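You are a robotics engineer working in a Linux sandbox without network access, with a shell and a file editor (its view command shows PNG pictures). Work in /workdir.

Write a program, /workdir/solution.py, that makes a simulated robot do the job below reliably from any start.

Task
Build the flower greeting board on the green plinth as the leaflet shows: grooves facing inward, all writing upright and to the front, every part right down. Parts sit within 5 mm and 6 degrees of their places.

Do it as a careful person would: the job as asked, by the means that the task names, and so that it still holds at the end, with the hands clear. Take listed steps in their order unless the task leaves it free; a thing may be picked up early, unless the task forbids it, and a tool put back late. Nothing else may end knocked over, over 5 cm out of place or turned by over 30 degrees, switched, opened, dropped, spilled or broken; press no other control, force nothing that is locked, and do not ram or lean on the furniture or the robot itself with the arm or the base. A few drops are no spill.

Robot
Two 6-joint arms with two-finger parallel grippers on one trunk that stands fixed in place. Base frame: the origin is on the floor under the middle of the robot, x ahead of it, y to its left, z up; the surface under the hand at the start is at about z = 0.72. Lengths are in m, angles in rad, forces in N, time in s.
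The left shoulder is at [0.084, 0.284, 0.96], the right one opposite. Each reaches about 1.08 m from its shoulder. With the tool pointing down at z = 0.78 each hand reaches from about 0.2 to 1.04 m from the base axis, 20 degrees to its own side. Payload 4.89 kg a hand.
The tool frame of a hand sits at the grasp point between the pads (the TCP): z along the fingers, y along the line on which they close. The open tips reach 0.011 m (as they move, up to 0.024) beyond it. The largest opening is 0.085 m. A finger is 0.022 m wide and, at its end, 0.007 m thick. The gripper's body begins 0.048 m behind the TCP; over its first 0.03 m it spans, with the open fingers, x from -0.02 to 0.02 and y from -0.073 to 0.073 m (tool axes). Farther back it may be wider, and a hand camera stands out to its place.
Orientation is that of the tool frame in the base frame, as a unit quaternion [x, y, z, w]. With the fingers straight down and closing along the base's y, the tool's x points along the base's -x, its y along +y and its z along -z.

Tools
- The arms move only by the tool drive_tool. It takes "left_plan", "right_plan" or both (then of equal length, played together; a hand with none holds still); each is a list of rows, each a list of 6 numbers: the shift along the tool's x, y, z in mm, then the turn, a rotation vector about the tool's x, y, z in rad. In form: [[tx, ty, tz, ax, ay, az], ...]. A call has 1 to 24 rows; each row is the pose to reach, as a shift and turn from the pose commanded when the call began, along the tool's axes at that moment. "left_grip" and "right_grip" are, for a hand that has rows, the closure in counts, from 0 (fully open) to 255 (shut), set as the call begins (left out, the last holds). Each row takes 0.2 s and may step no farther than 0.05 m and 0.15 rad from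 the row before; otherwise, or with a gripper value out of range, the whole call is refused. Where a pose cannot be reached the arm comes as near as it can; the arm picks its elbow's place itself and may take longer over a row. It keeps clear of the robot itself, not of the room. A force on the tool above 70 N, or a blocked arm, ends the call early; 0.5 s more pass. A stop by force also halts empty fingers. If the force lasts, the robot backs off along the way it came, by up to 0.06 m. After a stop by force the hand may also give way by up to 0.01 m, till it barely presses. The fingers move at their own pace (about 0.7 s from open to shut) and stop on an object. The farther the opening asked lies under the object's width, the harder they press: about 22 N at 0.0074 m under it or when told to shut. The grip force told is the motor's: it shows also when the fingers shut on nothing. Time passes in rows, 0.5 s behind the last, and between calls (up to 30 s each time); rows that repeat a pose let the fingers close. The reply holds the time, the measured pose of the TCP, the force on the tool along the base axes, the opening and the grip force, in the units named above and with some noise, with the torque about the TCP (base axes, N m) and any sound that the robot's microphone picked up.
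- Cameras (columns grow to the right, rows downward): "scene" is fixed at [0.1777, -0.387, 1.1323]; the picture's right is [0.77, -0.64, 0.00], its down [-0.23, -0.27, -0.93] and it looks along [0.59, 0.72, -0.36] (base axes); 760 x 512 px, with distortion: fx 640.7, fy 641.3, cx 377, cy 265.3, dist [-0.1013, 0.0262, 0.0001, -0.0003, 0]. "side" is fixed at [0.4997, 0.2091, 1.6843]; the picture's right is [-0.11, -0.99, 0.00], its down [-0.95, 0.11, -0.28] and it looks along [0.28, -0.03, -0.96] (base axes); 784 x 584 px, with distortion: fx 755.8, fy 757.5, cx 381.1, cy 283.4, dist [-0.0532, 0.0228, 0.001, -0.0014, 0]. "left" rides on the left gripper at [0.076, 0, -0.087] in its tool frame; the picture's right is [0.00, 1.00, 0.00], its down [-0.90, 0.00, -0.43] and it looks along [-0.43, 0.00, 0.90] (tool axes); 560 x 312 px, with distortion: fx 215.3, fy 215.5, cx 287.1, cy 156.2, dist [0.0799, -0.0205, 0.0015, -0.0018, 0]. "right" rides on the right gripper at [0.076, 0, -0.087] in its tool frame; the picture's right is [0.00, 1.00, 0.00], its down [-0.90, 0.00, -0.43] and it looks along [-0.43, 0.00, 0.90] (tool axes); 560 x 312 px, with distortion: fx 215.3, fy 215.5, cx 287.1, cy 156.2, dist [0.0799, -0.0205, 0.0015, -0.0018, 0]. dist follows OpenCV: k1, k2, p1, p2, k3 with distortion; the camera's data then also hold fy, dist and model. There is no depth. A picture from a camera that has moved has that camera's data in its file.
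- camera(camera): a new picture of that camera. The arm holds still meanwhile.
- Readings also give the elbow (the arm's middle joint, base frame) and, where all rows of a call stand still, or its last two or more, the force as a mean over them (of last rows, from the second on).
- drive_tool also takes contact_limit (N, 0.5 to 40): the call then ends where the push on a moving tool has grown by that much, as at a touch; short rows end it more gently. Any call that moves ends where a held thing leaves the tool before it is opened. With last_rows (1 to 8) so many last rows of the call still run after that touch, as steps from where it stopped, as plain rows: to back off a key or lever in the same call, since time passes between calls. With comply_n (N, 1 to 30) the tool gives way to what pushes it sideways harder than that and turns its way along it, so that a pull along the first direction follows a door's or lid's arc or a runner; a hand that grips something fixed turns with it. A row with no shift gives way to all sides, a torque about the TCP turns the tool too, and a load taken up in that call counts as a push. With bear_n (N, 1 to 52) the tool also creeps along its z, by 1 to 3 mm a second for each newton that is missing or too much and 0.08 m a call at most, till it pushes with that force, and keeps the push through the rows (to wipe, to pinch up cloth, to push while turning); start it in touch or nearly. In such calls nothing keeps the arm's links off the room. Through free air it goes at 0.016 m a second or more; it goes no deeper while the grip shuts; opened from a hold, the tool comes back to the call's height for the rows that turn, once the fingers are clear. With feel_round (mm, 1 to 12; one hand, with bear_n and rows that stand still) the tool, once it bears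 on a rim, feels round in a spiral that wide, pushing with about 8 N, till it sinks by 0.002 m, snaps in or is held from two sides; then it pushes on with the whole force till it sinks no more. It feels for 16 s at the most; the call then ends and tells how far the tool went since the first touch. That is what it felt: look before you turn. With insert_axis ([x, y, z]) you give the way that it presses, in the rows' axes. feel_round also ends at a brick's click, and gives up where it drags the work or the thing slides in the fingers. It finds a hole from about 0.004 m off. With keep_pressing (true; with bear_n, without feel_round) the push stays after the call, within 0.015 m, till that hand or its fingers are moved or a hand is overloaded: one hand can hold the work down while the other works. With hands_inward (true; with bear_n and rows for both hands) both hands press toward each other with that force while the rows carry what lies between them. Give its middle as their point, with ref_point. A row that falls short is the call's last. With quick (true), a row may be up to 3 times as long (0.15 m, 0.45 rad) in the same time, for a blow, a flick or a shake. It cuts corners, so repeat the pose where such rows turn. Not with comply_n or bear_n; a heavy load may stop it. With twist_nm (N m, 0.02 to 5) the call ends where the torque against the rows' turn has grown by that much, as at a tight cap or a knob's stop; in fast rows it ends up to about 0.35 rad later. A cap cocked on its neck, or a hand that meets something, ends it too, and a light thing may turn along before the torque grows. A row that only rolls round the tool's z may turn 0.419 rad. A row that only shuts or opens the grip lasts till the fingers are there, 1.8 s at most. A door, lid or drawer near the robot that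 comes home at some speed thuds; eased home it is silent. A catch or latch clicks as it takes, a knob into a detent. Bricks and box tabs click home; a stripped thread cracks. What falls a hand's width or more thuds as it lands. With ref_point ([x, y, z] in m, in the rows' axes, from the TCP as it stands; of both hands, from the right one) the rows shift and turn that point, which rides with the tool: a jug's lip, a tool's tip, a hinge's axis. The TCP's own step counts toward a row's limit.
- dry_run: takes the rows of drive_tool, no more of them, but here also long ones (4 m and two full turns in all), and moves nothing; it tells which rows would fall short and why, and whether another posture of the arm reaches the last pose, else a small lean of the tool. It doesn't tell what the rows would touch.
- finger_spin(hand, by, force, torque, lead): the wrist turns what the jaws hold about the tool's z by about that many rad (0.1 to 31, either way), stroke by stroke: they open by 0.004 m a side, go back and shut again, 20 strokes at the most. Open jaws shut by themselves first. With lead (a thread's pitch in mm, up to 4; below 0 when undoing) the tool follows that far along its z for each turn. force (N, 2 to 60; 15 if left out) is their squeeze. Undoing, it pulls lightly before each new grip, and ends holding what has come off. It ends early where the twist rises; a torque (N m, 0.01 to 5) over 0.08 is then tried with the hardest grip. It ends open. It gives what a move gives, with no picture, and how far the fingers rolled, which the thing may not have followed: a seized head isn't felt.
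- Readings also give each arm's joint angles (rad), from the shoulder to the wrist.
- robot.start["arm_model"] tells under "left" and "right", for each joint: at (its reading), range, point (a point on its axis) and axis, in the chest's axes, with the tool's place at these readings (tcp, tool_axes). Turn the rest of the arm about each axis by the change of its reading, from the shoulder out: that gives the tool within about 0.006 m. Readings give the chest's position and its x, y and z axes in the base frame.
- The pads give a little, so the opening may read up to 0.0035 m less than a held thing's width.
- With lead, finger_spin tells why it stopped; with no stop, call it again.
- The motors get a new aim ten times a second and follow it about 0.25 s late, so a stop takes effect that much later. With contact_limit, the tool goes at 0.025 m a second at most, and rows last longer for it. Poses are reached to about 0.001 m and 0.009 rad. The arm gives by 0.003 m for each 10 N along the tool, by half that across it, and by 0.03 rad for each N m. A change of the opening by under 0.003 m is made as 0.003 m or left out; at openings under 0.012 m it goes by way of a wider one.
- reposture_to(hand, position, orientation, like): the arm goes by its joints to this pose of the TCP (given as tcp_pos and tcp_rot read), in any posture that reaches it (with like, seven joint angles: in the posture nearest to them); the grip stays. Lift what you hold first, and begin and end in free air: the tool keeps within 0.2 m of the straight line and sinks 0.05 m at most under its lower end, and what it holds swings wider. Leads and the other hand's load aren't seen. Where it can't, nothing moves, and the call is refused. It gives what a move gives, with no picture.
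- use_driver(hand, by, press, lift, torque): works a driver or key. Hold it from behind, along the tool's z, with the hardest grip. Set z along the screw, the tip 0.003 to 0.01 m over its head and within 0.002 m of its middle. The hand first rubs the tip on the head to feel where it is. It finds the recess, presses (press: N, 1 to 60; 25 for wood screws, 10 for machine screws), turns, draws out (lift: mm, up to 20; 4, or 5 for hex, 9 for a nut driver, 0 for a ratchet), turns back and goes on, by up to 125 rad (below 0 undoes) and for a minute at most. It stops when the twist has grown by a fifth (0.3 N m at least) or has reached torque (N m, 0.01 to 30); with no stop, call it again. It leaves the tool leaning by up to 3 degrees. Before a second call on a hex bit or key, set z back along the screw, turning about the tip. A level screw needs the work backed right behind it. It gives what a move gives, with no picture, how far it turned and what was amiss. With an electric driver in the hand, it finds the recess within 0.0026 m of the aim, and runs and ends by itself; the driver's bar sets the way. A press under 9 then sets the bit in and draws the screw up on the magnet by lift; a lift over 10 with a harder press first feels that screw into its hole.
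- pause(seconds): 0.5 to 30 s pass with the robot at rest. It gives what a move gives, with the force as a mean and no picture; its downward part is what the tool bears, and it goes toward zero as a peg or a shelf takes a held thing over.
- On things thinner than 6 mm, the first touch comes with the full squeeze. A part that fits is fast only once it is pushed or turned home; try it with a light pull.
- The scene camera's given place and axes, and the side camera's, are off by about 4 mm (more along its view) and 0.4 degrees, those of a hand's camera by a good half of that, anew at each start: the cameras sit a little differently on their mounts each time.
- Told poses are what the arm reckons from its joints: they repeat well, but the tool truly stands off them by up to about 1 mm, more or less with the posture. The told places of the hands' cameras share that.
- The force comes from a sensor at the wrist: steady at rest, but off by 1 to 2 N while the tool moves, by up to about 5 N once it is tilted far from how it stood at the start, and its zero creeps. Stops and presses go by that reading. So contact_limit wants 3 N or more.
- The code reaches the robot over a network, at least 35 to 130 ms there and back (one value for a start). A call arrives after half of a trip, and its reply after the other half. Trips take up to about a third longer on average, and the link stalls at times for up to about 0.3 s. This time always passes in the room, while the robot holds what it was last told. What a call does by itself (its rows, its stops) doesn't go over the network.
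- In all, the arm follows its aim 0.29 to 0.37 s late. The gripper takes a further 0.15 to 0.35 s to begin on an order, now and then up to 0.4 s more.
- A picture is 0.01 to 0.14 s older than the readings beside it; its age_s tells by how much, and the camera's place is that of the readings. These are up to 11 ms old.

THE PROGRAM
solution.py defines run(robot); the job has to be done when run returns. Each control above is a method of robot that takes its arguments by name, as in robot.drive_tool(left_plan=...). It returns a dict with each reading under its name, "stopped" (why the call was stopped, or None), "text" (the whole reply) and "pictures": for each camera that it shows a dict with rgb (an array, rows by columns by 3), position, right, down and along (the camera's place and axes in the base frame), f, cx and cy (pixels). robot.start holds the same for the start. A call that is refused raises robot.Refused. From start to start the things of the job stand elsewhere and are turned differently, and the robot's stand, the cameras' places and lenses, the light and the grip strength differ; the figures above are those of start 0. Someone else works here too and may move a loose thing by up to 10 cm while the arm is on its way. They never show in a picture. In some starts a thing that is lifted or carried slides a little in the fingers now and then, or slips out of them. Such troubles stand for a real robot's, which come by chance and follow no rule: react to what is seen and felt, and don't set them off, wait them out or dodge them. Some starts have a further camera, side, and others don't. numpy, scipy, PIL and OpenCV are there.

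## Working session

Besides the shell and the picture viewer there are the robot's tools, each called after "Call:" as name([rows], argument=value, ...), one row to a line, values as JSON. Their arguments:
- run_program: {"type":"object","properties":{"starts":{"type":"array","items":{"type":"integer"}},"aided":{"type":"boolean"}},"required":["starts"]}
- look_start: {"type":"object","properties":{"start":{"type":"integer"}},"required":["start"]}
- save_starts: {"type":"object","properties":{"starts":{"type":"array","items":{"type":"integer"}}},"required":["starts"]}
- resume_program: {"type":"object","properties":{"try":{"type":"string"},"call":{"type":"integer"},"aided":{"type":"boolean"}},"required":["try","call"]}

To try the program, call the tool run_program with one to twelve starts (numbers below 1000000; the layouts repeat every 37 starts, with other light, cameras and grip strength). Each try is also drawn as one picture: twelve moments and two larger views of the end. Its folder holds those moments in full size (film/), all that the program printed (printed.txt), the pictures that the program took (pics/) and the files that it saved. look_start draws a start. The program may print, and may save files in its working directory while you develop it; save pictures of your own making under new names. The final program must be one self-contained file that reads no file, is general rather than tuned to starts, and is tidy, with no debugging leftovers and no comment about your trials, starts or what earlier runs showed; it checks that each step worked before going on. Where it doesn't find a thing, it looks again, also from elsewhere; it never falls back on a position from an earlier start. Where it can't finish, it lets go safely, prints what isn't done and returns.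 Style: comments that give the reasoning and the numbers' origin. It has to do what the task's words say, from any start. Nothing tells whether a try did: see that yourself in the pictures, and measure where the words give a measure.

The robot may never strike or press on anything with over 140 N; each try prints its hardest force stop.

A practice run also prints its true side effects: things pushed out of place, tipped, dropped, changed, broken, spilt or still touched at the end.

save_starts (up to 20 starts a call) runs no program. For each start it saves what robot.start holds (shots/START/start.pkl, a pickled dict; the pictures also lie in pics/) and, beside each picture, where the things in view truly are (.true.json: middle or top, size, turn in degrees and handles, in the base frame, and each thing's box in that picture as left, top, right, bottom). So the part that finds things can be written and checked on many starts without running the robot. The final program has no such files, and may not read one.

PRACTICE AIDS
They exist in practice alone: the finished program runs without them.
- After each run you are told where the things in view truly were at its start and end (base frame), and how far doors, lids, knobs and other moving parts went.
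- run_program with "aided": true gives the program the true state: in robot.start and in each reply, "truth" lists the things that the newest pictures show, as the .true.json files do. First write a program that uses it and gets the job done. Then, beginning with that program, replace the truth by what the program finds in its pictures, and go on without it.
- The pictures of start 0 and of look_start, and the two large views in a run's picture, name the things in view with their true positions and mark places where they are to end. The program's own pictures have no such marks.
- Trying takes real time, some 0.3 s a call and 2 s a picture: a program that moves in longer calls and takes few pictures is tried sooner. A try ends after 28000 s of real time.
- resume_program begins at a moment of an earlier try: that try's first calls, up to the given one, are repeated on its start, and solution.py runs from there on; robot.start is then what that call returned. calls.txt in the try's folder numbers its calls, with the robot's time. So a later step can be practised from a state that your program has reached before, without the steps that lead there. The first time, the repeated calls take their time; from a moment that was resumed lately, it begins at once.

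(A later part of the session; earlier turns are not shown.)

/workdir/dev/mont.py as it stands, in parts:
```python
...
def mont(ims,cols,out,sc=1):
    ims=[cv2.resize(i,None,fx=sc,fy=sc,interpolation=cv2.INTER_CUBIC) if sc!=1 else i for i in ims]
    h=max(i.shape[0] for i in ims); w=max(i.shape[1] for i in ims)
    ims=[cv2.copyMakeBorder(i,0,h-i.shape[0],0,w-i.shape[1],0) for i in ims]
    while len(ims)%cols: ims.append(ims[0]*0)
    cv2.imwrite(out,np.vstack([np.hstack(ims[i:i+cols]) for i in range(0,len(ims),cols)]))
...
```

View /workdir/v.png

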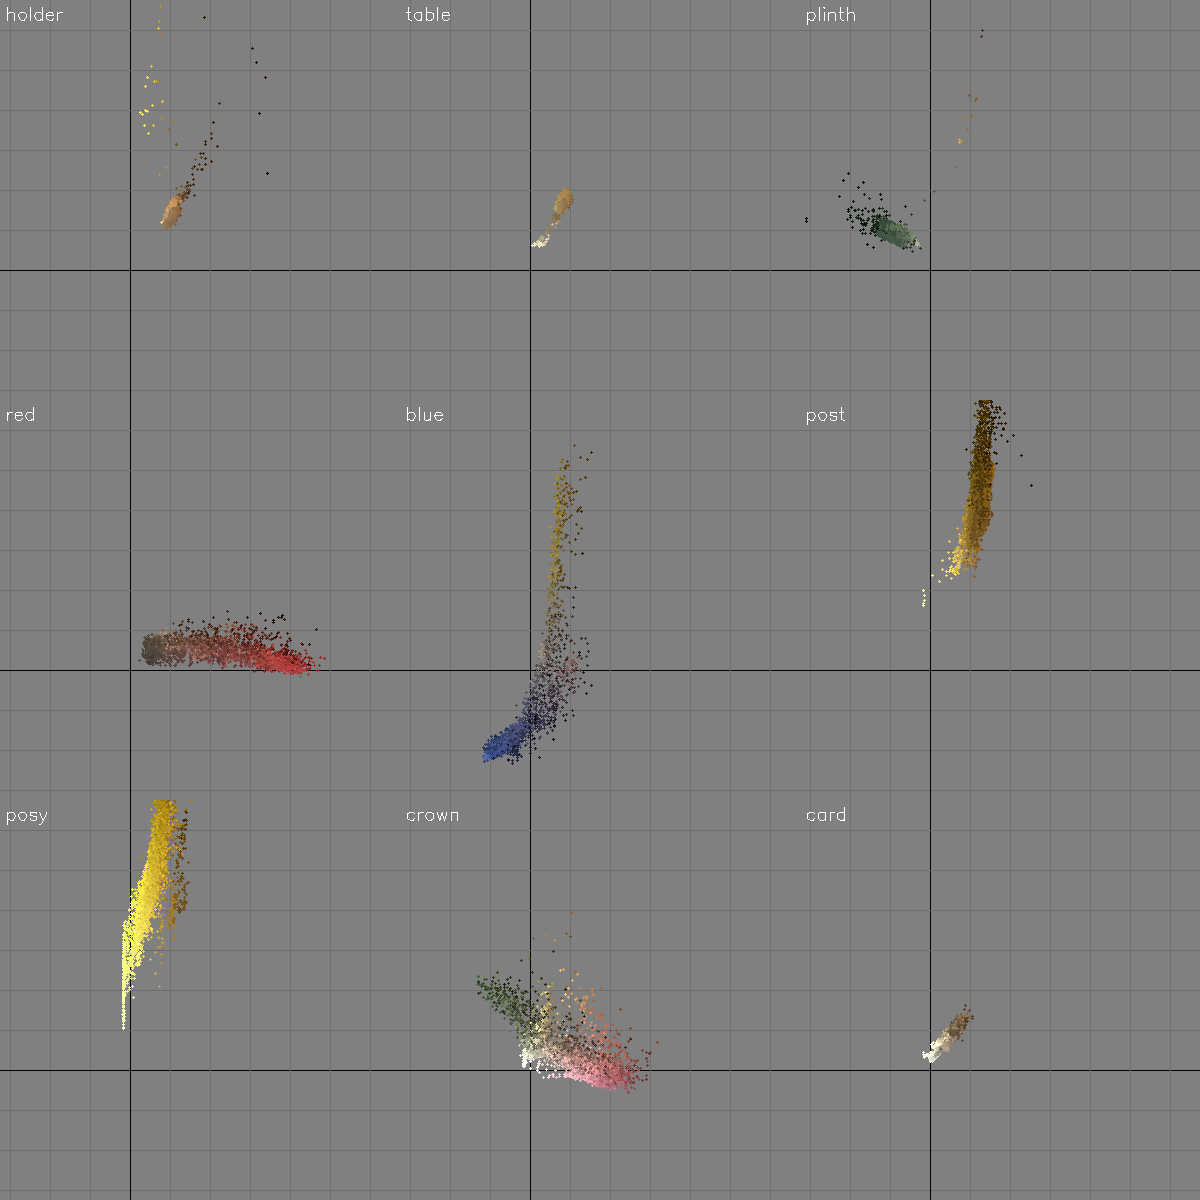

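```bash
cd /workdir && cat dev/build.py && cat dev/src/10_base.py && cat dev/src/20_arm_shape.py
```

```text
import glob,sys
src=''.join(open(f).read() for f in sorted(glob.glob('/workdir/dev/src/*.py')))
open('/workdir/dev/sol.py','w').write(src)
if len(sys.argv)>1:
    extra=''.join('\n\n'+open(f).read() for f in sys.argv[1:] if f!='final')
    open('/workdir/solution.py','w').write(src+extra)
"""Builds the flower greeting board in the leaflet's order: posts, red panel, blue panel, crown,
posies, name card.

Each part goes through the same loop: find it by colour, measure it by fitting its outline, plan a
grasp that suits both the picking and the placing, carry it, let the other hand's camera check how it
lies in the fingers, lower it by feel, and look that it sits. A part that has fallen is searched for in
any pose and, where one grasp cannot right it, passed from hand to hand.

Lengths are in m and angles in rad. A pose is a 4 x 4 matrix in the base frame.
"""
import itertools

import cv2
import numpy as np
from scipy import ndimage
from scipy.spatial.transform import Rotation

X, Y, Z = np.eye(3)
BENCH_Z = 0.72
HANDS = ("left", "right")


class Trouble(Exception):
    """A step did not go as planned; the job looks again and retries."""


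# ---------------------------------------------------------------------------------------- geometry

def turn(axis, angle):
    return Rotation.from_rotvec(np.asarray(axis, float) * angle).as_matrix()


def pose(place=(0, 0, 0), axes=np.eye(3)):
    result = np.eye(4)
    result[:3, :3], result[:3, 3] = axes, place
    return result


def inverse(frame):
    return pose(-frame[:3, :3].T @ frame[:3, 3], frame[:3, :3].T)


def apply(frame, points):
    return np.asarray(points, float) @ frame[:3, :3].T + frame[:3, 3]


def shifted(frame, by):
    return pose(frame[:3, 3] + by, frame[:3, :3])


def nudged(frame, step):
    """The frame shifted by step[:3] and turned by step[3:], both in its own axes."""
    return frame @ pose(step[:3], Rotation.from_rotvec(step[3:]).as_matrix())


def difference(first, second):
    """The step with which nudged() takes the first frame to the second."""
    relative = inverse(first) @ second
    return np.r_[relative[:3, 3], Rotation.from_matrix(relative[:3, :3]).as_rotvec()]


def apart(first, second):
    """Distance and angle between two frames."""
    step = difference(first, second)
    return np.linalg.norm(step[:3]), np.linalg.norm(step[3:])


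def between(first, second, shares):
    """Frames at these shares of the straight way from one frame to another."""
    step, shares = difference(first, second), np.asarray(shares, float)[:, None]
    frames = np.tile(np.eye(4), (len(shares), 1, 1))
    frames[:, :3, :3] = Rotation.from_rotvec(shares * step[3:]).as_matrix()
    frames[:, :3, 3] = shares * step[:3]
    return first @ frames


def unit(vectors):
    return vectors / np.maximum(np.linalg.norm(vectors, axis=-1, keepdims=True), 1e-12)


def wrap(angle):
    return (angle + np.pi) % (2 * np.pi) - np.pi


class Boxes:
    """A set of oriented boxes: their frames and half sizes."""

    def __init__(self, frames=(), halves=()):
        self.frames = np.array(frames, float).reshape(-1, 4, 4)
        self.halves = np.array(halves, float).reshape(-1, 3)

    @classmethod
    def spanning(cls, *corner_pairs):
        """Boxes along the axes, each given by two opposite corners in mm."""
        pairs = np.array(corner_pairs, float) / 1000
        return cls([pose((a + b) / 2) for a, b in pairs], [abs(b - a) / 2 for a, b in pairs])

    def __add__(self, other):
        return Boxes(np.r_[self.frames, other.frames], np.r_[self.halves, other.halves])

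    def at(self, frame):
        return Boxes(frame @ self.frames, self.halves)

    def grown(self, by):
        return Boxes(self.frames, self.halves + by)

    def corners(self):
        signs = np.array(list(itertools.product((-1, 1), repeat=3)))
        return np.concatenate([apply(f, signs * h) for f, h in zip(self.frames, self.halves)])

    def local(self, points):
        """Points (..., 3) in each box's own axes: (..., box, 3)."""
        offsets = points[..., None, :] - self.frames[:, :3, 3]
        return np.einsum("...bi,bij->...bj", offsets, self.frames[:, :3, :3])

    def distance(self, points):
        """Each point's distance to the nearest box, below 0 inside."""
        over = np.abs(self.local(points)) - self.halves
        each = np.linalg.norm(np.maximum(over, 0), axis=-1) + np.minimum(over.max(-1), 0)
        return each.min(-1, initial=1.0)

    def hide(self, eye, points):
        """Which of the points a box hides from the eye (slab test along each line of sight)."""
        start = self.local(eye)
        way = self.local(points) - start
        way[np.abs(way) < 1e-9] = 1e-9
        first, second = (-self.halves - start) / way, (self.halves - start) / way
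        enter, leave = np.minimum(first, second).max(-1), np.maximum(first, second).min(-1)
        return ((enter < leave) & (enter < 1) & (leave > 0)).any(-1)

    def gaps(self, frames, others):
        """For each frame: how far these boxes, carried by it, stay from the others.

        The widest gap along the 15 separating axes of a pair, which never overstates the distance.
        Pairs that are far apart anyway are left out, so gaps are told up to 0.03 m only.
        """
        result = np.full(len(frames), 0.03)
        mine = frames[:, None] @ self.frames
        over = np.maximum(np.abs(others.local(mine[..., :3, 3])) - others.halves, 0)
        near = np.linalg.norm(over, axis=-1) - np.linalg.norm(self.halves, axis=1)[:, None] < 0.03
        n, i, j = np.nonzero(near)
        a, b = mine[n, i], others.frames[j]
        axes_a, axes_b = a[:, :3, :3].swapaxes(1, 2), b[:, :3, :3].swapaxes(1, 2)
        crossed = np.cross(axes_a[:, :, None], axes_b[:, None]).reshape(-1, 9, 3)
        axes = np.concatenate([axes_a, axes_b, unit(crossed)], axis=1)
        gap = (np.abs(axes @ (a[:, :3, 3:] - b[:, :3, 3:]))
               - np.abs(axes @ a[:, :3, :3]) @ self.halves[i][..., None]
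               - np.abs(axes @ b[:, :3, :3]) @ others.halves[j][..., None])[..., 0]
        gap[:, 6:][np.linalg.norm(crossed, axis=-1) < 1e-6] = -1
        np.minimum.at(result, n, gap.max(1))
        return result


# ------------------------------------------------------------------------------- the robot's shape

FULL_GAP = 0.085
CAMERA_PLACE = np.array([0.076, 0, -0.087])  # in the tool frame, from the robot's data
CAMERA_PITCH = np.arcsin(0.43)               # the camera looks this far in from the tool's z
# The platform between the shoulders and its mast, measured from above.
TRUNK = Boxes.spanning([(-120, -560, 0), (185, 560, 800)], [(-120, -40, 800), (-40, 40, 1600)])


def tip_reach(gap):
    """How far the finger tips stand beyond the TCP: they swing on 57 mm links, 24 mm when shut."""
    return 0.024 - 0.057 + np.sqrt(0.057 ** 2 - (gap / 2 - 0.006) ** 2)


def finger_boxes(gap):
    """Pads, finger backs, knuckle links and palm at this opening, measured with the other hand's camera."""
    half, tip, share = 500 * gap, 1000 * tip_reach(gap), gap / FULL_GAP
    knuckle = np.array([0, 56 + 10 * share, -62 - 24 * share])
    finger = np.array([0, half + 21 + 6 * share, tip - 46])
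    boxes = Boxes.spanning([(-19, -42, -100), (19, 42, -75)], [(-19, -22, -75), (19, 22, -46)])
    for side in (1, -1):
        flip = np.array([1, side, 1])
        boxes += Boxes.spanning(flip * [(-11, half, tip - 38), (11, half + 7.5, tip)],
                                flip * [(-8, half, tip - 38), (8, half + 13, tip - 6)],
                                flip * [(-18, half + 1, tip - 52), (18, half + 22, tip - 36)])
        inner = (np.array([0, 13, -80]), np.array([0, half + 9, tip - 45]), 20)
        for start, end, width in ((knuckle, finger, 16), inner):
            way = flip * (end - start)
            frame = pose(flip * (start + end) / 2000, turn(X, np.arctan2(-way[1], way[2])))
            boxes += Boxes([frame], [np.array([width, 8, np.linalg.norm(way) / 2 + 7]) / 1000])
    return boxes


def hand_boxes(gap):
    """The fingers with the camera, its bracket and the plug box on the other side."""
    mount = turn(Y, -CAMERA_PITCH)
    return (finger_boxes(gap) + Boxes.spanning([(-58, -20, -121), (-30, 20, -80)])
            + Boxes([pose((0.0835, 0, -0.099), mount), pose((0.055, 0, -0.112), mount)],
                    [(0.015, 0.016, 0.015), (0.022, 0.008, 0.007)]))


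class Linkage:
    """Closed-form kinematics of one arm in its elbow-up posture, with lengths from its arm_model."""

    # Balls that cover the links: (from point, to point, how many, radius). Points as in solve().
    LINKS = ((0, 1, 7, 0.062), (1, 2, 2, 0.066), (2, 3, 8, 0.048), (4, 5, 4, 0.046),
             (5, 6, 3, 0.044), (7, 8, 7, 0.041))
    RADII = np.concatenate([[radius] * count for _, _, count, radius in LINKS])

    def __init__(self, model, chest):
        points, across = np.array(model["point"]) + chest, np.array(model["axis"][1])
        self.base = points[0]
        self.offsets = (points - self.base) @ across
        flat = points - np.outer(self.offsets, across)
        self.upper, self.fore = np.linalg.norm(flat[3] - flat[1]), np.linalg.norm(flat[4] - flat[3])
        last_axis = np.array(model["axis"][6])
        self.wrist = np.linalg.norm(np.cross(points[6] - points[5], last_axis))
        self.tool = abs((np.array(model["tcp"]) + chest - points[5]) @ last_axis)
        self.roll_limit = model["range"][6][1]

    def solve(self, tools):
        """For tool poses: whether each is in easy reach, the last joint's angle, and the balls' centres."""
        along, side = tools[:, :3, 2], self.offsets[5]
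        centre = tools[:, :3, 3] - self.tool * along
        reach = centre - self.base
        radius = np.maximum(np.hypot(reach[:, 0], reach[:, 1]), abs(side))
        heading = np.arctan2(reach[:, 1], reach[:, 0]) - np.arcsin(side / radius)
        ahead = np.stack([np.cos(heading), np.sin(heading), 0 * heading], 1)
        across = np.cross(Z, ahead)
        bend = np.cross(along, across)
        fifth = unit(bend)
        wrist = centre - self.wrist * fifth
        out, up = np.sum((wrist - self.base) * ahead, 1), wrist[:, 2] - self.base[2]
        cosine = (out ** 2 + up ** 2 - self.upper ** 2 - self.fore ** 2) / (2 * self.upper * self.fore)
        knee = np.arccos(np.clip(cosine, -1, 1))
        lean = np.arctan2(out, up) - np.arctan2(self.fore * np.sin(knee),
                                                self.upper + self.fore * np.cos(knee))
        elbow = self.base + self.upper * (np.sin(lean)[:, None] * ahead + np.cos(lean)[:, None] * Z)
        roll = np.arctan2(np.sum(fifth * tools[:, :3, 1], 1), -np.sum(fifth * tools[:, :3, 0], 1))
        # Margins: the elbow neither stretched nor folded, the wrist away from its singular posture
        # and not turned back on itself, the last joint short of its stop.
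        good = ((knee > 0.3) & (knee < 2.7) & (lean > -1.3) & (radius > 0.19)
                & (np.linalg.norm(bend, axis=1) > 0.35) & (np.sum(fifth * ahead, 1) > -0.3)
                & (np.abs(roll) < self.roll_limit - 0.12))
        inner, outer = self.offsets[1] * across, self.offsets[3] * across
        forearm_end = wrist - side * across + outer
        points = (self.base + inner, elbow + inner, elbow + outer, forearm_end,
                  forearm_end, wrist - 0.012 * fifth, centre + 0.005 * fifth,
                  centre - 0.012 * along, tools[:, :3, 3] - 0.125 * along)
        balls = [points[a] + share * (points[b] - points[a])
                 for a, b, count, _ in self.LINKS for share in np.linspace(0, 1, count)]
        # The body ends flat at 0.1 m behind the TCP; the last ball also covers its rim.
        return good, roll, np.stack(balls, 1)
```

```bash
cd /workdir && ls dev runs && cat dev/xlib.py dev/cam.py dev/mont.py dev/cols.py && cat solution.py | tail -150
```

```text
dev:
build.py
cam.py
cols.py
mont.py
sol.py
src
t_col.py
t_kin.py
xlib.py

runs:
003_start0
004_start0
005_start0
006_start1
006_start14
006_start16
006_start2
006_start21
006_start23
006_start24
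006_start29
006_start35
006_start4
006_start6
006_start9
import numpy as np, cv2, pickle, time
from scipy.spatial.transform import Rotation as Rot
def down(yaw, pitch=0.0):
    """tool pointing down; yaw 0: camera on the -x side"""
    return Rot.from_euler('z',yaw).as_matrix()@np.diag([-1.,1,-1])@Rot.from_euler('y',pitch).as_matrix()
class Arm:
    def __init__(s,robot,h):
        s.r=robot; s.h=h; s.last=robot.start; s.sync()
    def sync(s):
        s.p=np.array(s.last[s.h+'_tcp_pos']); s.R=Rot.from_quat(s.last[s.h+'_tcp_rot']).as_matrix()
    def go(s,p=None,R=None,grip=None,step=0.04,hold=0,**kw):
        p=s.p if p is None else np.array(p,float); R=s.R if R is None else R
        while True:
            d=s.R.T@(p-s.p); w=Rot.from_matrix(s.R.T@R).as_rotvec()
            n=max(1,int(np.ceil(max(np.linalg.norm(d)/step,np.linalg.norm(w)/0.14))))
            m=min(n,24-hold)
            rows=[list(map(float,np.r_[d*1000*(i+1)/n,w*(i+1)/n])) for i in range(m)]
            rows+= [rows[-1]]*hold
            a={s.h+'_plan':rows}
            if grip is not None: a[s.h+'_grip']=int(grip)
            s.last=s.r.drive_tool(**a,**kw)
            s.p=s.p+s.R@d*m/n; s.R=s.R@Rot.from_rotvec(w*m/n).as_matrix()
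            if s.last['stopped']:
                print('stopped',s.last['stopped']); s.sync(); return s.last
            if m==n: return s.last
    def err(s):
        return np.round((np.array(s.last[s.h+'_tcp_pos'])-s.p)*1000,2), np.round(Rot.from_matrix(Rot.from_quat(s.last[s.h+'_tcp_rot']).as_matrix()@s.R.T).as_rotvec()*1000,1)
LOG=[]
def snap(arm,tag,cam=None):
    r=arm.r.camera(camera=cam or arm.h); r=dict(r); r['tag']=tag; r['cmd']=(arm.p.copy(),arm.R.copy()); LOG.append(r); return r
def save(): pickle.dump(LOG,open('log.pkl','wb'))
def truth(robot,name): return [t for t in robot.start['truth'] if name in t['name']]
CAM=np.array([0.076,0,-0.087])
def lookpose(target,yaw,pitch,dist,off=0.0):
    R=down(yaw,pitch); al=Rot.from_euler('y',off).apply([-0.43,0,0.903])
    return np.array(target)-R@al*dist-R@CAM,R
def rd(a): 
    l=a.last; h=a.h
    return 'p',l[h+'_tcp_pos'],'f',l[h+'_force'],'t',l[h+'_torque'],'gap',l[h+'_finger_gap'],l[h+'_finger_force'],'T',l['time_s']
def wrap(a): return (a+np.pi)%(2*np.pi)-np.pi
def heading(h,p):
    b=np.array([0.06,0.42 if h=='left' else -0.42]); d=np.array(p[:2])-b
    return np.arctan2(d[1],d[0])+np.arcsin(0.134/np.linalg.norm(d))*(1 if h=='left' else -1)
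def yawof(R): return np.arctan2(-R[1,0],-R[0,0])
def fly(a,p,yaw,pitch=0,**kw):
    """turn the way round that keeps the last joint in range"""
    y0=heading(a.h,a.p)+wrap(yawof(a.R)-heading(a.h,a.p)); y1=heading(a.h,p)+wrap(yaw-heading(a.h,p))
    if abs(y1-y0)>2.5: a.go((a.p+np.array(p))/2,down((y0+y1)/2,pitch))
    return a.go(p,down(yaw,pitch),**kw)
import numpy as np, cv2, pickle, json
def project(pic,P):
    P=np.asarray(P,float); d=P-pic['position']
    x=d@pic['right'];y=d@pic['down'];z=d@pic['along']
    x=x/z;y=y/z; k1,k2,p1,p2,k3=pic['dist']; r=x*x+y*y; f=1+k1*r+k2*r*r+k3*r**3
    return np.stack([pic['f']*(x*f+2*p1*x*y+p2*(r+2*x*x))+pic['cx'],pic['fy']*(y*f+p1*(r+2*y*y)+2*p2*x*y)+pic['cy']],-1)
def rect(pic,o,ex,ey,xr,yr,res):
    xs=np.arange(xr[0],xr[1],res); ys=np.arange(yr[1],yr[0],-res)
    X,Y=np.meshgrid(xs,ys); P=np.array(o)+X[...,None]*np.array(ex)+Y[...,None]*np.array(ey)
    uv=project(pic,P).astype(np.float32)
    return cv2.remap(pic['rgb'][...,::-1].copy(),uv[...,0],uv[...,1],cv2.INTER_CUBIC)
def grid(im,xr,yr,res,step=0.01):
    im=im.copy()
    for x in np.arange(np.ceil(xr[0]/step-1e-6),xr[1]/step):
        c=int(round((x*step-xr[0])/res)); cv2.line(im,(c,0),(c,8),(0,255,255),1); cv2.putText(im,'%d'%round(x*step*1000),(c-10,20),0,0.35,(0,255,255),1)
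    for y in np.arange(np.ceil(yr[0]/step-1e-6),yr[1]/step):
        c=int(round((yr[1]-y*step)/res)); cv2.line(im,(0,c),(8,c),(0,255,255),1); cv2.putText(im,'%d'%round(y*step*1000),(10,c+4),0,0.35,(0,255,255),1)
    return im
def loadpic(path):
    p=json.load(open(path[:-4]+'.json')); 
    for k in ['position','right','down','along','dist']: p[k]=np.array(p[k],float)
    p['rgb']=cv2.imread(path)[...,::-1].copy(); return p
import sys,cv2,numpy as np,pickle
def mont(ims,cols,out,sc=1):
    ims=[cv2.resize(i,None,fx=sc,fy=sc,interpolation=cv2.INTER_CUBIC) if sc!=1 else i for i in ims]
    h=max(i.shape[0] for i in ims); w=max(i.shape[1] for i in ims)
    ims=[cv2.copyMakeBorder(i,0,h-i.shape[0],0,w-i.shape[1],0) for i in ims]
    while len(ims)%cols: ims.append(ims[0]*0)
    cv2.imwrite(out,np.vstack([np.hstack(ims[i:i+cols]) for i in range(0,len(ims),cols)]))
if __name__=='__main__':
    cols=int(sys.argv[1]); sc=float(sys.argv[2])
    ims=[]
    for f in sys.argv[3:]:
        i=cv2.imread(f); cv2.putText(i,f.split('/')[-1][:-4],(3,12),0,0.45,(0,255,255),1); ims.append(i)
    mont(ims,cols,'/workdir/v.png',sc)
import sys; sys.path.insert(0,'/workdir/dev')
from cam import *
import glob
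from scipy.spatial.transform import Rotation as Rot
def things(s):
    th={}
    for f in glob.glob(f'/workdir/shots/{s}/pics/*.true.json'):
        for t in json.load(open(f))['things']: th[(t['name'],tuple(t['centre']))]=t
    return list(th.values())
if __name__=='__main__':
    from mont import mont
    ims=[]
    for s in [1,4,6,9,14,16,21,23,24,27,29,35]:
        ims.append(cv2.imread(f'/workdir/shots/{s}/pics/000_{"left" if s not in (9,23,35) else "right"}.png'))
    mont(ims,3,'/workdir/v.png',0.9)
    for s in range(37):
        th=things(s); st=pickle.load(open(f'/workdir/shots/{s}/start.pkl','rb'))
        red=[t for t in th if 'red lett' in t['name']][0]; a=red['yaw']+90; R=Rot.from_euler('z',a,degrees=True).as_matrix()
        if s in (0,6,23,32):
            for t in th:
                print(s,t['name'],np.round(R.T@(np.array(t['centre'])-[*red['centre'][:2],0]),3),t['size'],t['yaw']-a,t['tilt']) if s==32 or 'leaf' in t['name'] and 'sleeve' not in t['name'] else None
        b=[t for t in th if 'blue lett' in t['name']][0]; assert b['yaw']==red['yaw'] and b['tilt']==0
    print([(st['pictures']['left']['rgb'].shape[:2],round(st['pictures']['left']['f']),round(st['pictures']['right']['f'])) for st in [pickle.load(open(f'/workdir/shots/{s}/start.pkl','rb')) for s in range(0,37,3)]])
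import numpy as np, cv2, pickle, time
from scipy.spatial.transform import Rotation as Rot
def down(yaw, pitch=0.0):
    """tool pointing down; yaw 0: camera on the -x side"""
    return Rot.from_euler('z',yaw).as_matrix()@np.diag([-1.,1,-1])@Rot.from_euler('y',pitch).as_matrix()
class Arm:
    def __init__(s,robot,h):
        s.r=robot; s.h=h; s.last=robot.start; s.sync()
    def sync(s):
        s.p=np.array(s.last[s.h+'_tcp_pos']); s.R=Rot.from_quat(s.last[s.h+'_tcp_rot']).as_matrix()
    def go(s,p=None,R=None,grip=None,step=0.04,hold=0,**kw):
        p=s.p if p is None else np.array(p,float); R=s.R if R is None else R
        while True:
            d=s.R.T@(p-s.p); w=Rot.from_matrix(s.R.T@R).as_rotvec()
            n=max(1,int(np.ceil(max(np.linalg.norm(d)/step,np.linalg.norm(w)/0.14))))
            m=min(n,24-hold)
            rows=[list(map(float,np.r_[d*1000*(i+1)/n,w*(i+1)/n])) for i in range(m)]
            rows+= [rows[-1]]*hold
            a={s.h+'_plan':rows}
            if grip is not None: a[s.h+'_grip']=int(grip)
            s.last=s.r.drive_tool(**a,**kw)
            s.p=s.p+s.R@d*m/n; s.R=s.R@Rot.from_rotvec(w*m/n).as_matrix()
            if s.last['stopped']:
                print('stopped',s.last['stopped']); s.sync(); return s.last
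            if m==n: return s.last
    def err(s):
        return np.round((np.array(s.last[s.h+'_tcp_pos'])-s.p)*1000,2), np.round(Rot.from_matrix(Rot.from_quat(s.last[s.h+'_tcp_rot']).as_matrix()@s.R.T).as_rotvec()*1000,1)
LOG=[]
def snap(arm,tag,cam=None):
    r=arm.r.camera(camera=cam or arm.h); r=dict(r); r['tag']=tag; r['cmd']=(arm.p.copy(),arm.R.copy()); LOG.append(r); return r
def save(): pickle.dump(LOG,open('log.pkl','wb'))
def truth(robot,name): return [t for t in robot.start['truth'] if name in t['name']]
CAM=np.array([0.076,0,-0.087])
def lookpose(target,yaw,pitch,dist,off=0.0):
    R=down(yaw,pitch); al=Rot.from_euler('y',off).apply([-0.43,0,0.903])
    return np.array(target)-R@al*dist-R@CAM,R
def rd(a): 
    l=a.last; h=a.h
    return 'p',l[h+'_tcp_pos'],'f',l[h+'_force'],'t',l[h+'_torque'],'gap',l[h+'_finger_gap'],l[h+'_finger_force'],'T',l['time_s']
def wrap(a): return (a+np.pi)%(2*np.pi)-np.pi
def heading(h,p):
    b=np.array([0.06,0.42 if h=='left' else -0.42]); d=np.array(p[:2])-b
    return np.arctan2(d[1],d[0])+np.arcsin(0.134/np.linalg.norm(d))*(1 if h=='left' else -1)
def yawof(R): return np.arctan2(-R[1,0],-R[0,0])
def fly(a,p,yaw,pitch=0,**kw):
    """turn the way round that keeps the last joint in range"""
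    y0=heading(a.h,a.p)+wrap(yawof(a.R)-heading(a.h,a.p)); y1=heading(a.h,p)+wrap(yaw-heading(a.h,p))
    if abs(y1-y0)>2.5: a.go((a.p+np.array(p))/2,down((y0+y1)/2,pitch))
    return a.go(p,down(yaw,pitch),**kw)
def run(robot):
    LOG.clear()
    A={h:Arm(robot,h) for h in('left','right')}; L=A['left']; R=A['right']
    def sn(a,tag,cam=None):
        a.go(hold=1); r=snap(a,tag,cam); r['read']={k:v for k,v in a.last.items() if k not in('truth','pictures')}; return r
    def tr(r,n): return [t for t in r['truth'] if n in t['name']]
    red=truth(robot,'red lett')[0]; b=np.radians(red['yaw']+90); B=Rot.from_euler('z',b).as_matrix(); o=np.array([*red['centre'][:2],0])
    W=lambda x,y,z:o+B@[x,y,z]
    for a in A.values(): a.go([a.p[0],a.p[1],1.1])
    fly(L,[0.5,0.25,1.15],0,-0.1); fly(R,[0.5,-0.35,1.15],-0.3,-0.1); sn(L,'high'); sn(R,'high')
    h='right' if b<-0.3 else 'left'; a=A[h]; other=A['left' if h=='right' else 'right']
    fly(other,[0.35,0.3 if h=='right' else -0.45,1.15],0)
    for y in (0,-0.2,-0.4):
        for x,pt in ((0.13,0.1),):
            fly(a,W(x,y,1.03),b,pt); sn(a,'bench')
    for y in (-0.45,-0.1):
        fly(a,W(0.03,y,1.0),b,-0.25); sn(a,'bench')
    st={}
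    def upd(r):
        t=tr(r,'plinth')
        if t: st['c']=np.array(t[0]['centre']); st['a']=np.radians(t[0]['yaw'])
    def P(x,y,z):
        a=st['a']; return np.array([st['c'][0]+x*np.cos(a)-y*np.sin(a),st['c'][1]+x*np.sin(a)+y*np.cos(a),z])
    upd(robot.start)
    out=[]
    def rel(n,tag):
        r=a.last; p=np.array(r[h+'_tcp_pos']); ts=tr(r,n)
        if not ts: return
        t=min(ts,key=lambda t:np.linalg.norm(t['centre']-p)); d=np.round(a.R.T@(t['centre']-p)*1000)
        out.append((tag,d,t['tilt'],r[h+'_finger_gap'],r['stopped'],t))
        return r[h+'_finger_gap']>0.002
    def carry(n,p,yaw,grip,p2,yaw2,zend):
        out.clear()
        fly(a,[p[0],p[1],1.08],yaw,grip=grip); a.go([p[0],p[1],p[2]+0.05]); r=sn(a,n+'_pre')
        if n=='crown':
            t=tr(r,n)[0]; p=[*t['centre'][:2],p[2]]; yaw=yaw+wrap(2*(np.radians(t['yaw'])-yaw))/2; a.go([p[0],p[1],0.82],down(yaw))
        a.go(p); a.go(grip=255,hold=4); rel(n,'grip')
        ok=True
        for tag,f in (('lift',lambda:a.go(a.p+[0,0,0.04],step=0.01)),('up',lambda:a.go([p[0],p[1],1.08])),('over',lambda:fly(a,P(*p2[:2],1.08),st['a']+yaw2)),('hover',lambda:a.go(P(*p2))),('look',lambda:upd(sn(a,n+'_over')))):
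            f()
            if not rel(n,tag): ok=False; break
        dev=max(np.abs(o[1]-out[0][1]).max() for o in out); tl=max(o[2] for o in out)
        if ok and dev<=2 and tl<=1:
            a.go(P(*p2),down(st['a']+yaw2)); q=a.p.copy(); q[2]=zend-0.002; a.go(q,step=0.005,contact_limit=8); rel(n,'in'); a.go(grip=grip,hold=3); a.sync(); a.go(a.p+[0,0,0.05]); a.sync(); r=sn(a,n+'_in'); a.go([a.p[0],a.p[1],1.08],down(st['a']+yaw2))
            print(n,'ok',out[-1][1:3],round(q[2]+0.002,3),out[-1][5]['centre'][2],'plinth',st['c'][:2]); return True
        print(n,'TROUBLE'); 
        for o_ in out: print('   ',o_[:5],o_[5]['centre'],o_[5]['yaw'])
        if not ok: print(a.last['text'][:300].split('left_tcp')[0]); a.go(grip=0,hold=3); r=sn(a,n+'_lost'); print([t for t in tr(r,n)])
        return False
    def near(y): return y if abs(wrap(y-b))<1.7 else y+np.pi
    rev=abs(wrap(st['a']+np.pi/2-b))>2
    for t,side in zip(truth(robot,'post'),(-1,1)):
        if not carry('post',[*t['centre'][:2],0.891],b,130,(side*0.1,0.02,0.925),np.pi/2-side*np.pi/2,0.891): return save()
    for n,z in (('red lett',0.808),('blue lett',0.874)):
        if not carry(n,[*truth(robot,n)[0]['centre'][:2],0.786],b+np.pi/2,180,(0,0.02,0.97),np.pi,z): return save()
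    t=truth(robot,'crown')[0]
    carry('crown',[*t['centre'][:2],0.747],near(np.radians(t['yaw'])),80,(0,0.02,0.935),np.pi,0.910)
    save()
```

View /workdir/start0/pics/000_scene.png

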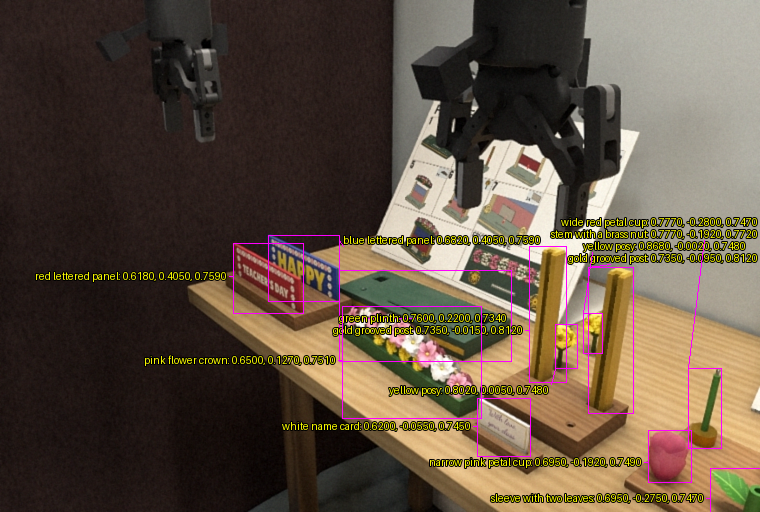

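```bash
cd /workdir && cat > dev/show.py <<'EOF'
import sys,pickle,cv2,numpy as np
sys.path.insert(0,'/workdir/dev')
from mont import mont
run=sys.argv[1]; cols=int(sys.argv[2]); sc=float(sys.argv[3])
L=pickle.load(open(f'/workdir/runs/{run}/log.pkl','rb'))
idx=[int(i) for i in sys.argv[4:]] or range(len(L))
ims=[]
for i in idx:
    p=list(L[i]['pictures'].values())[0]; im=p['rgb'][...,::-1].copy(); cv2.putText(im,f"{i} {L[i]['tag']}",(3,14),0,0.5,(0,255,255),1); ims.append(im)
mont(ims,cols,'/workdir/v.png',sc)
EOF
python dev/show.py 006_start4 3 0.9 0 1 2 3 4 5 6 7 8
```

```text
(no output)
```

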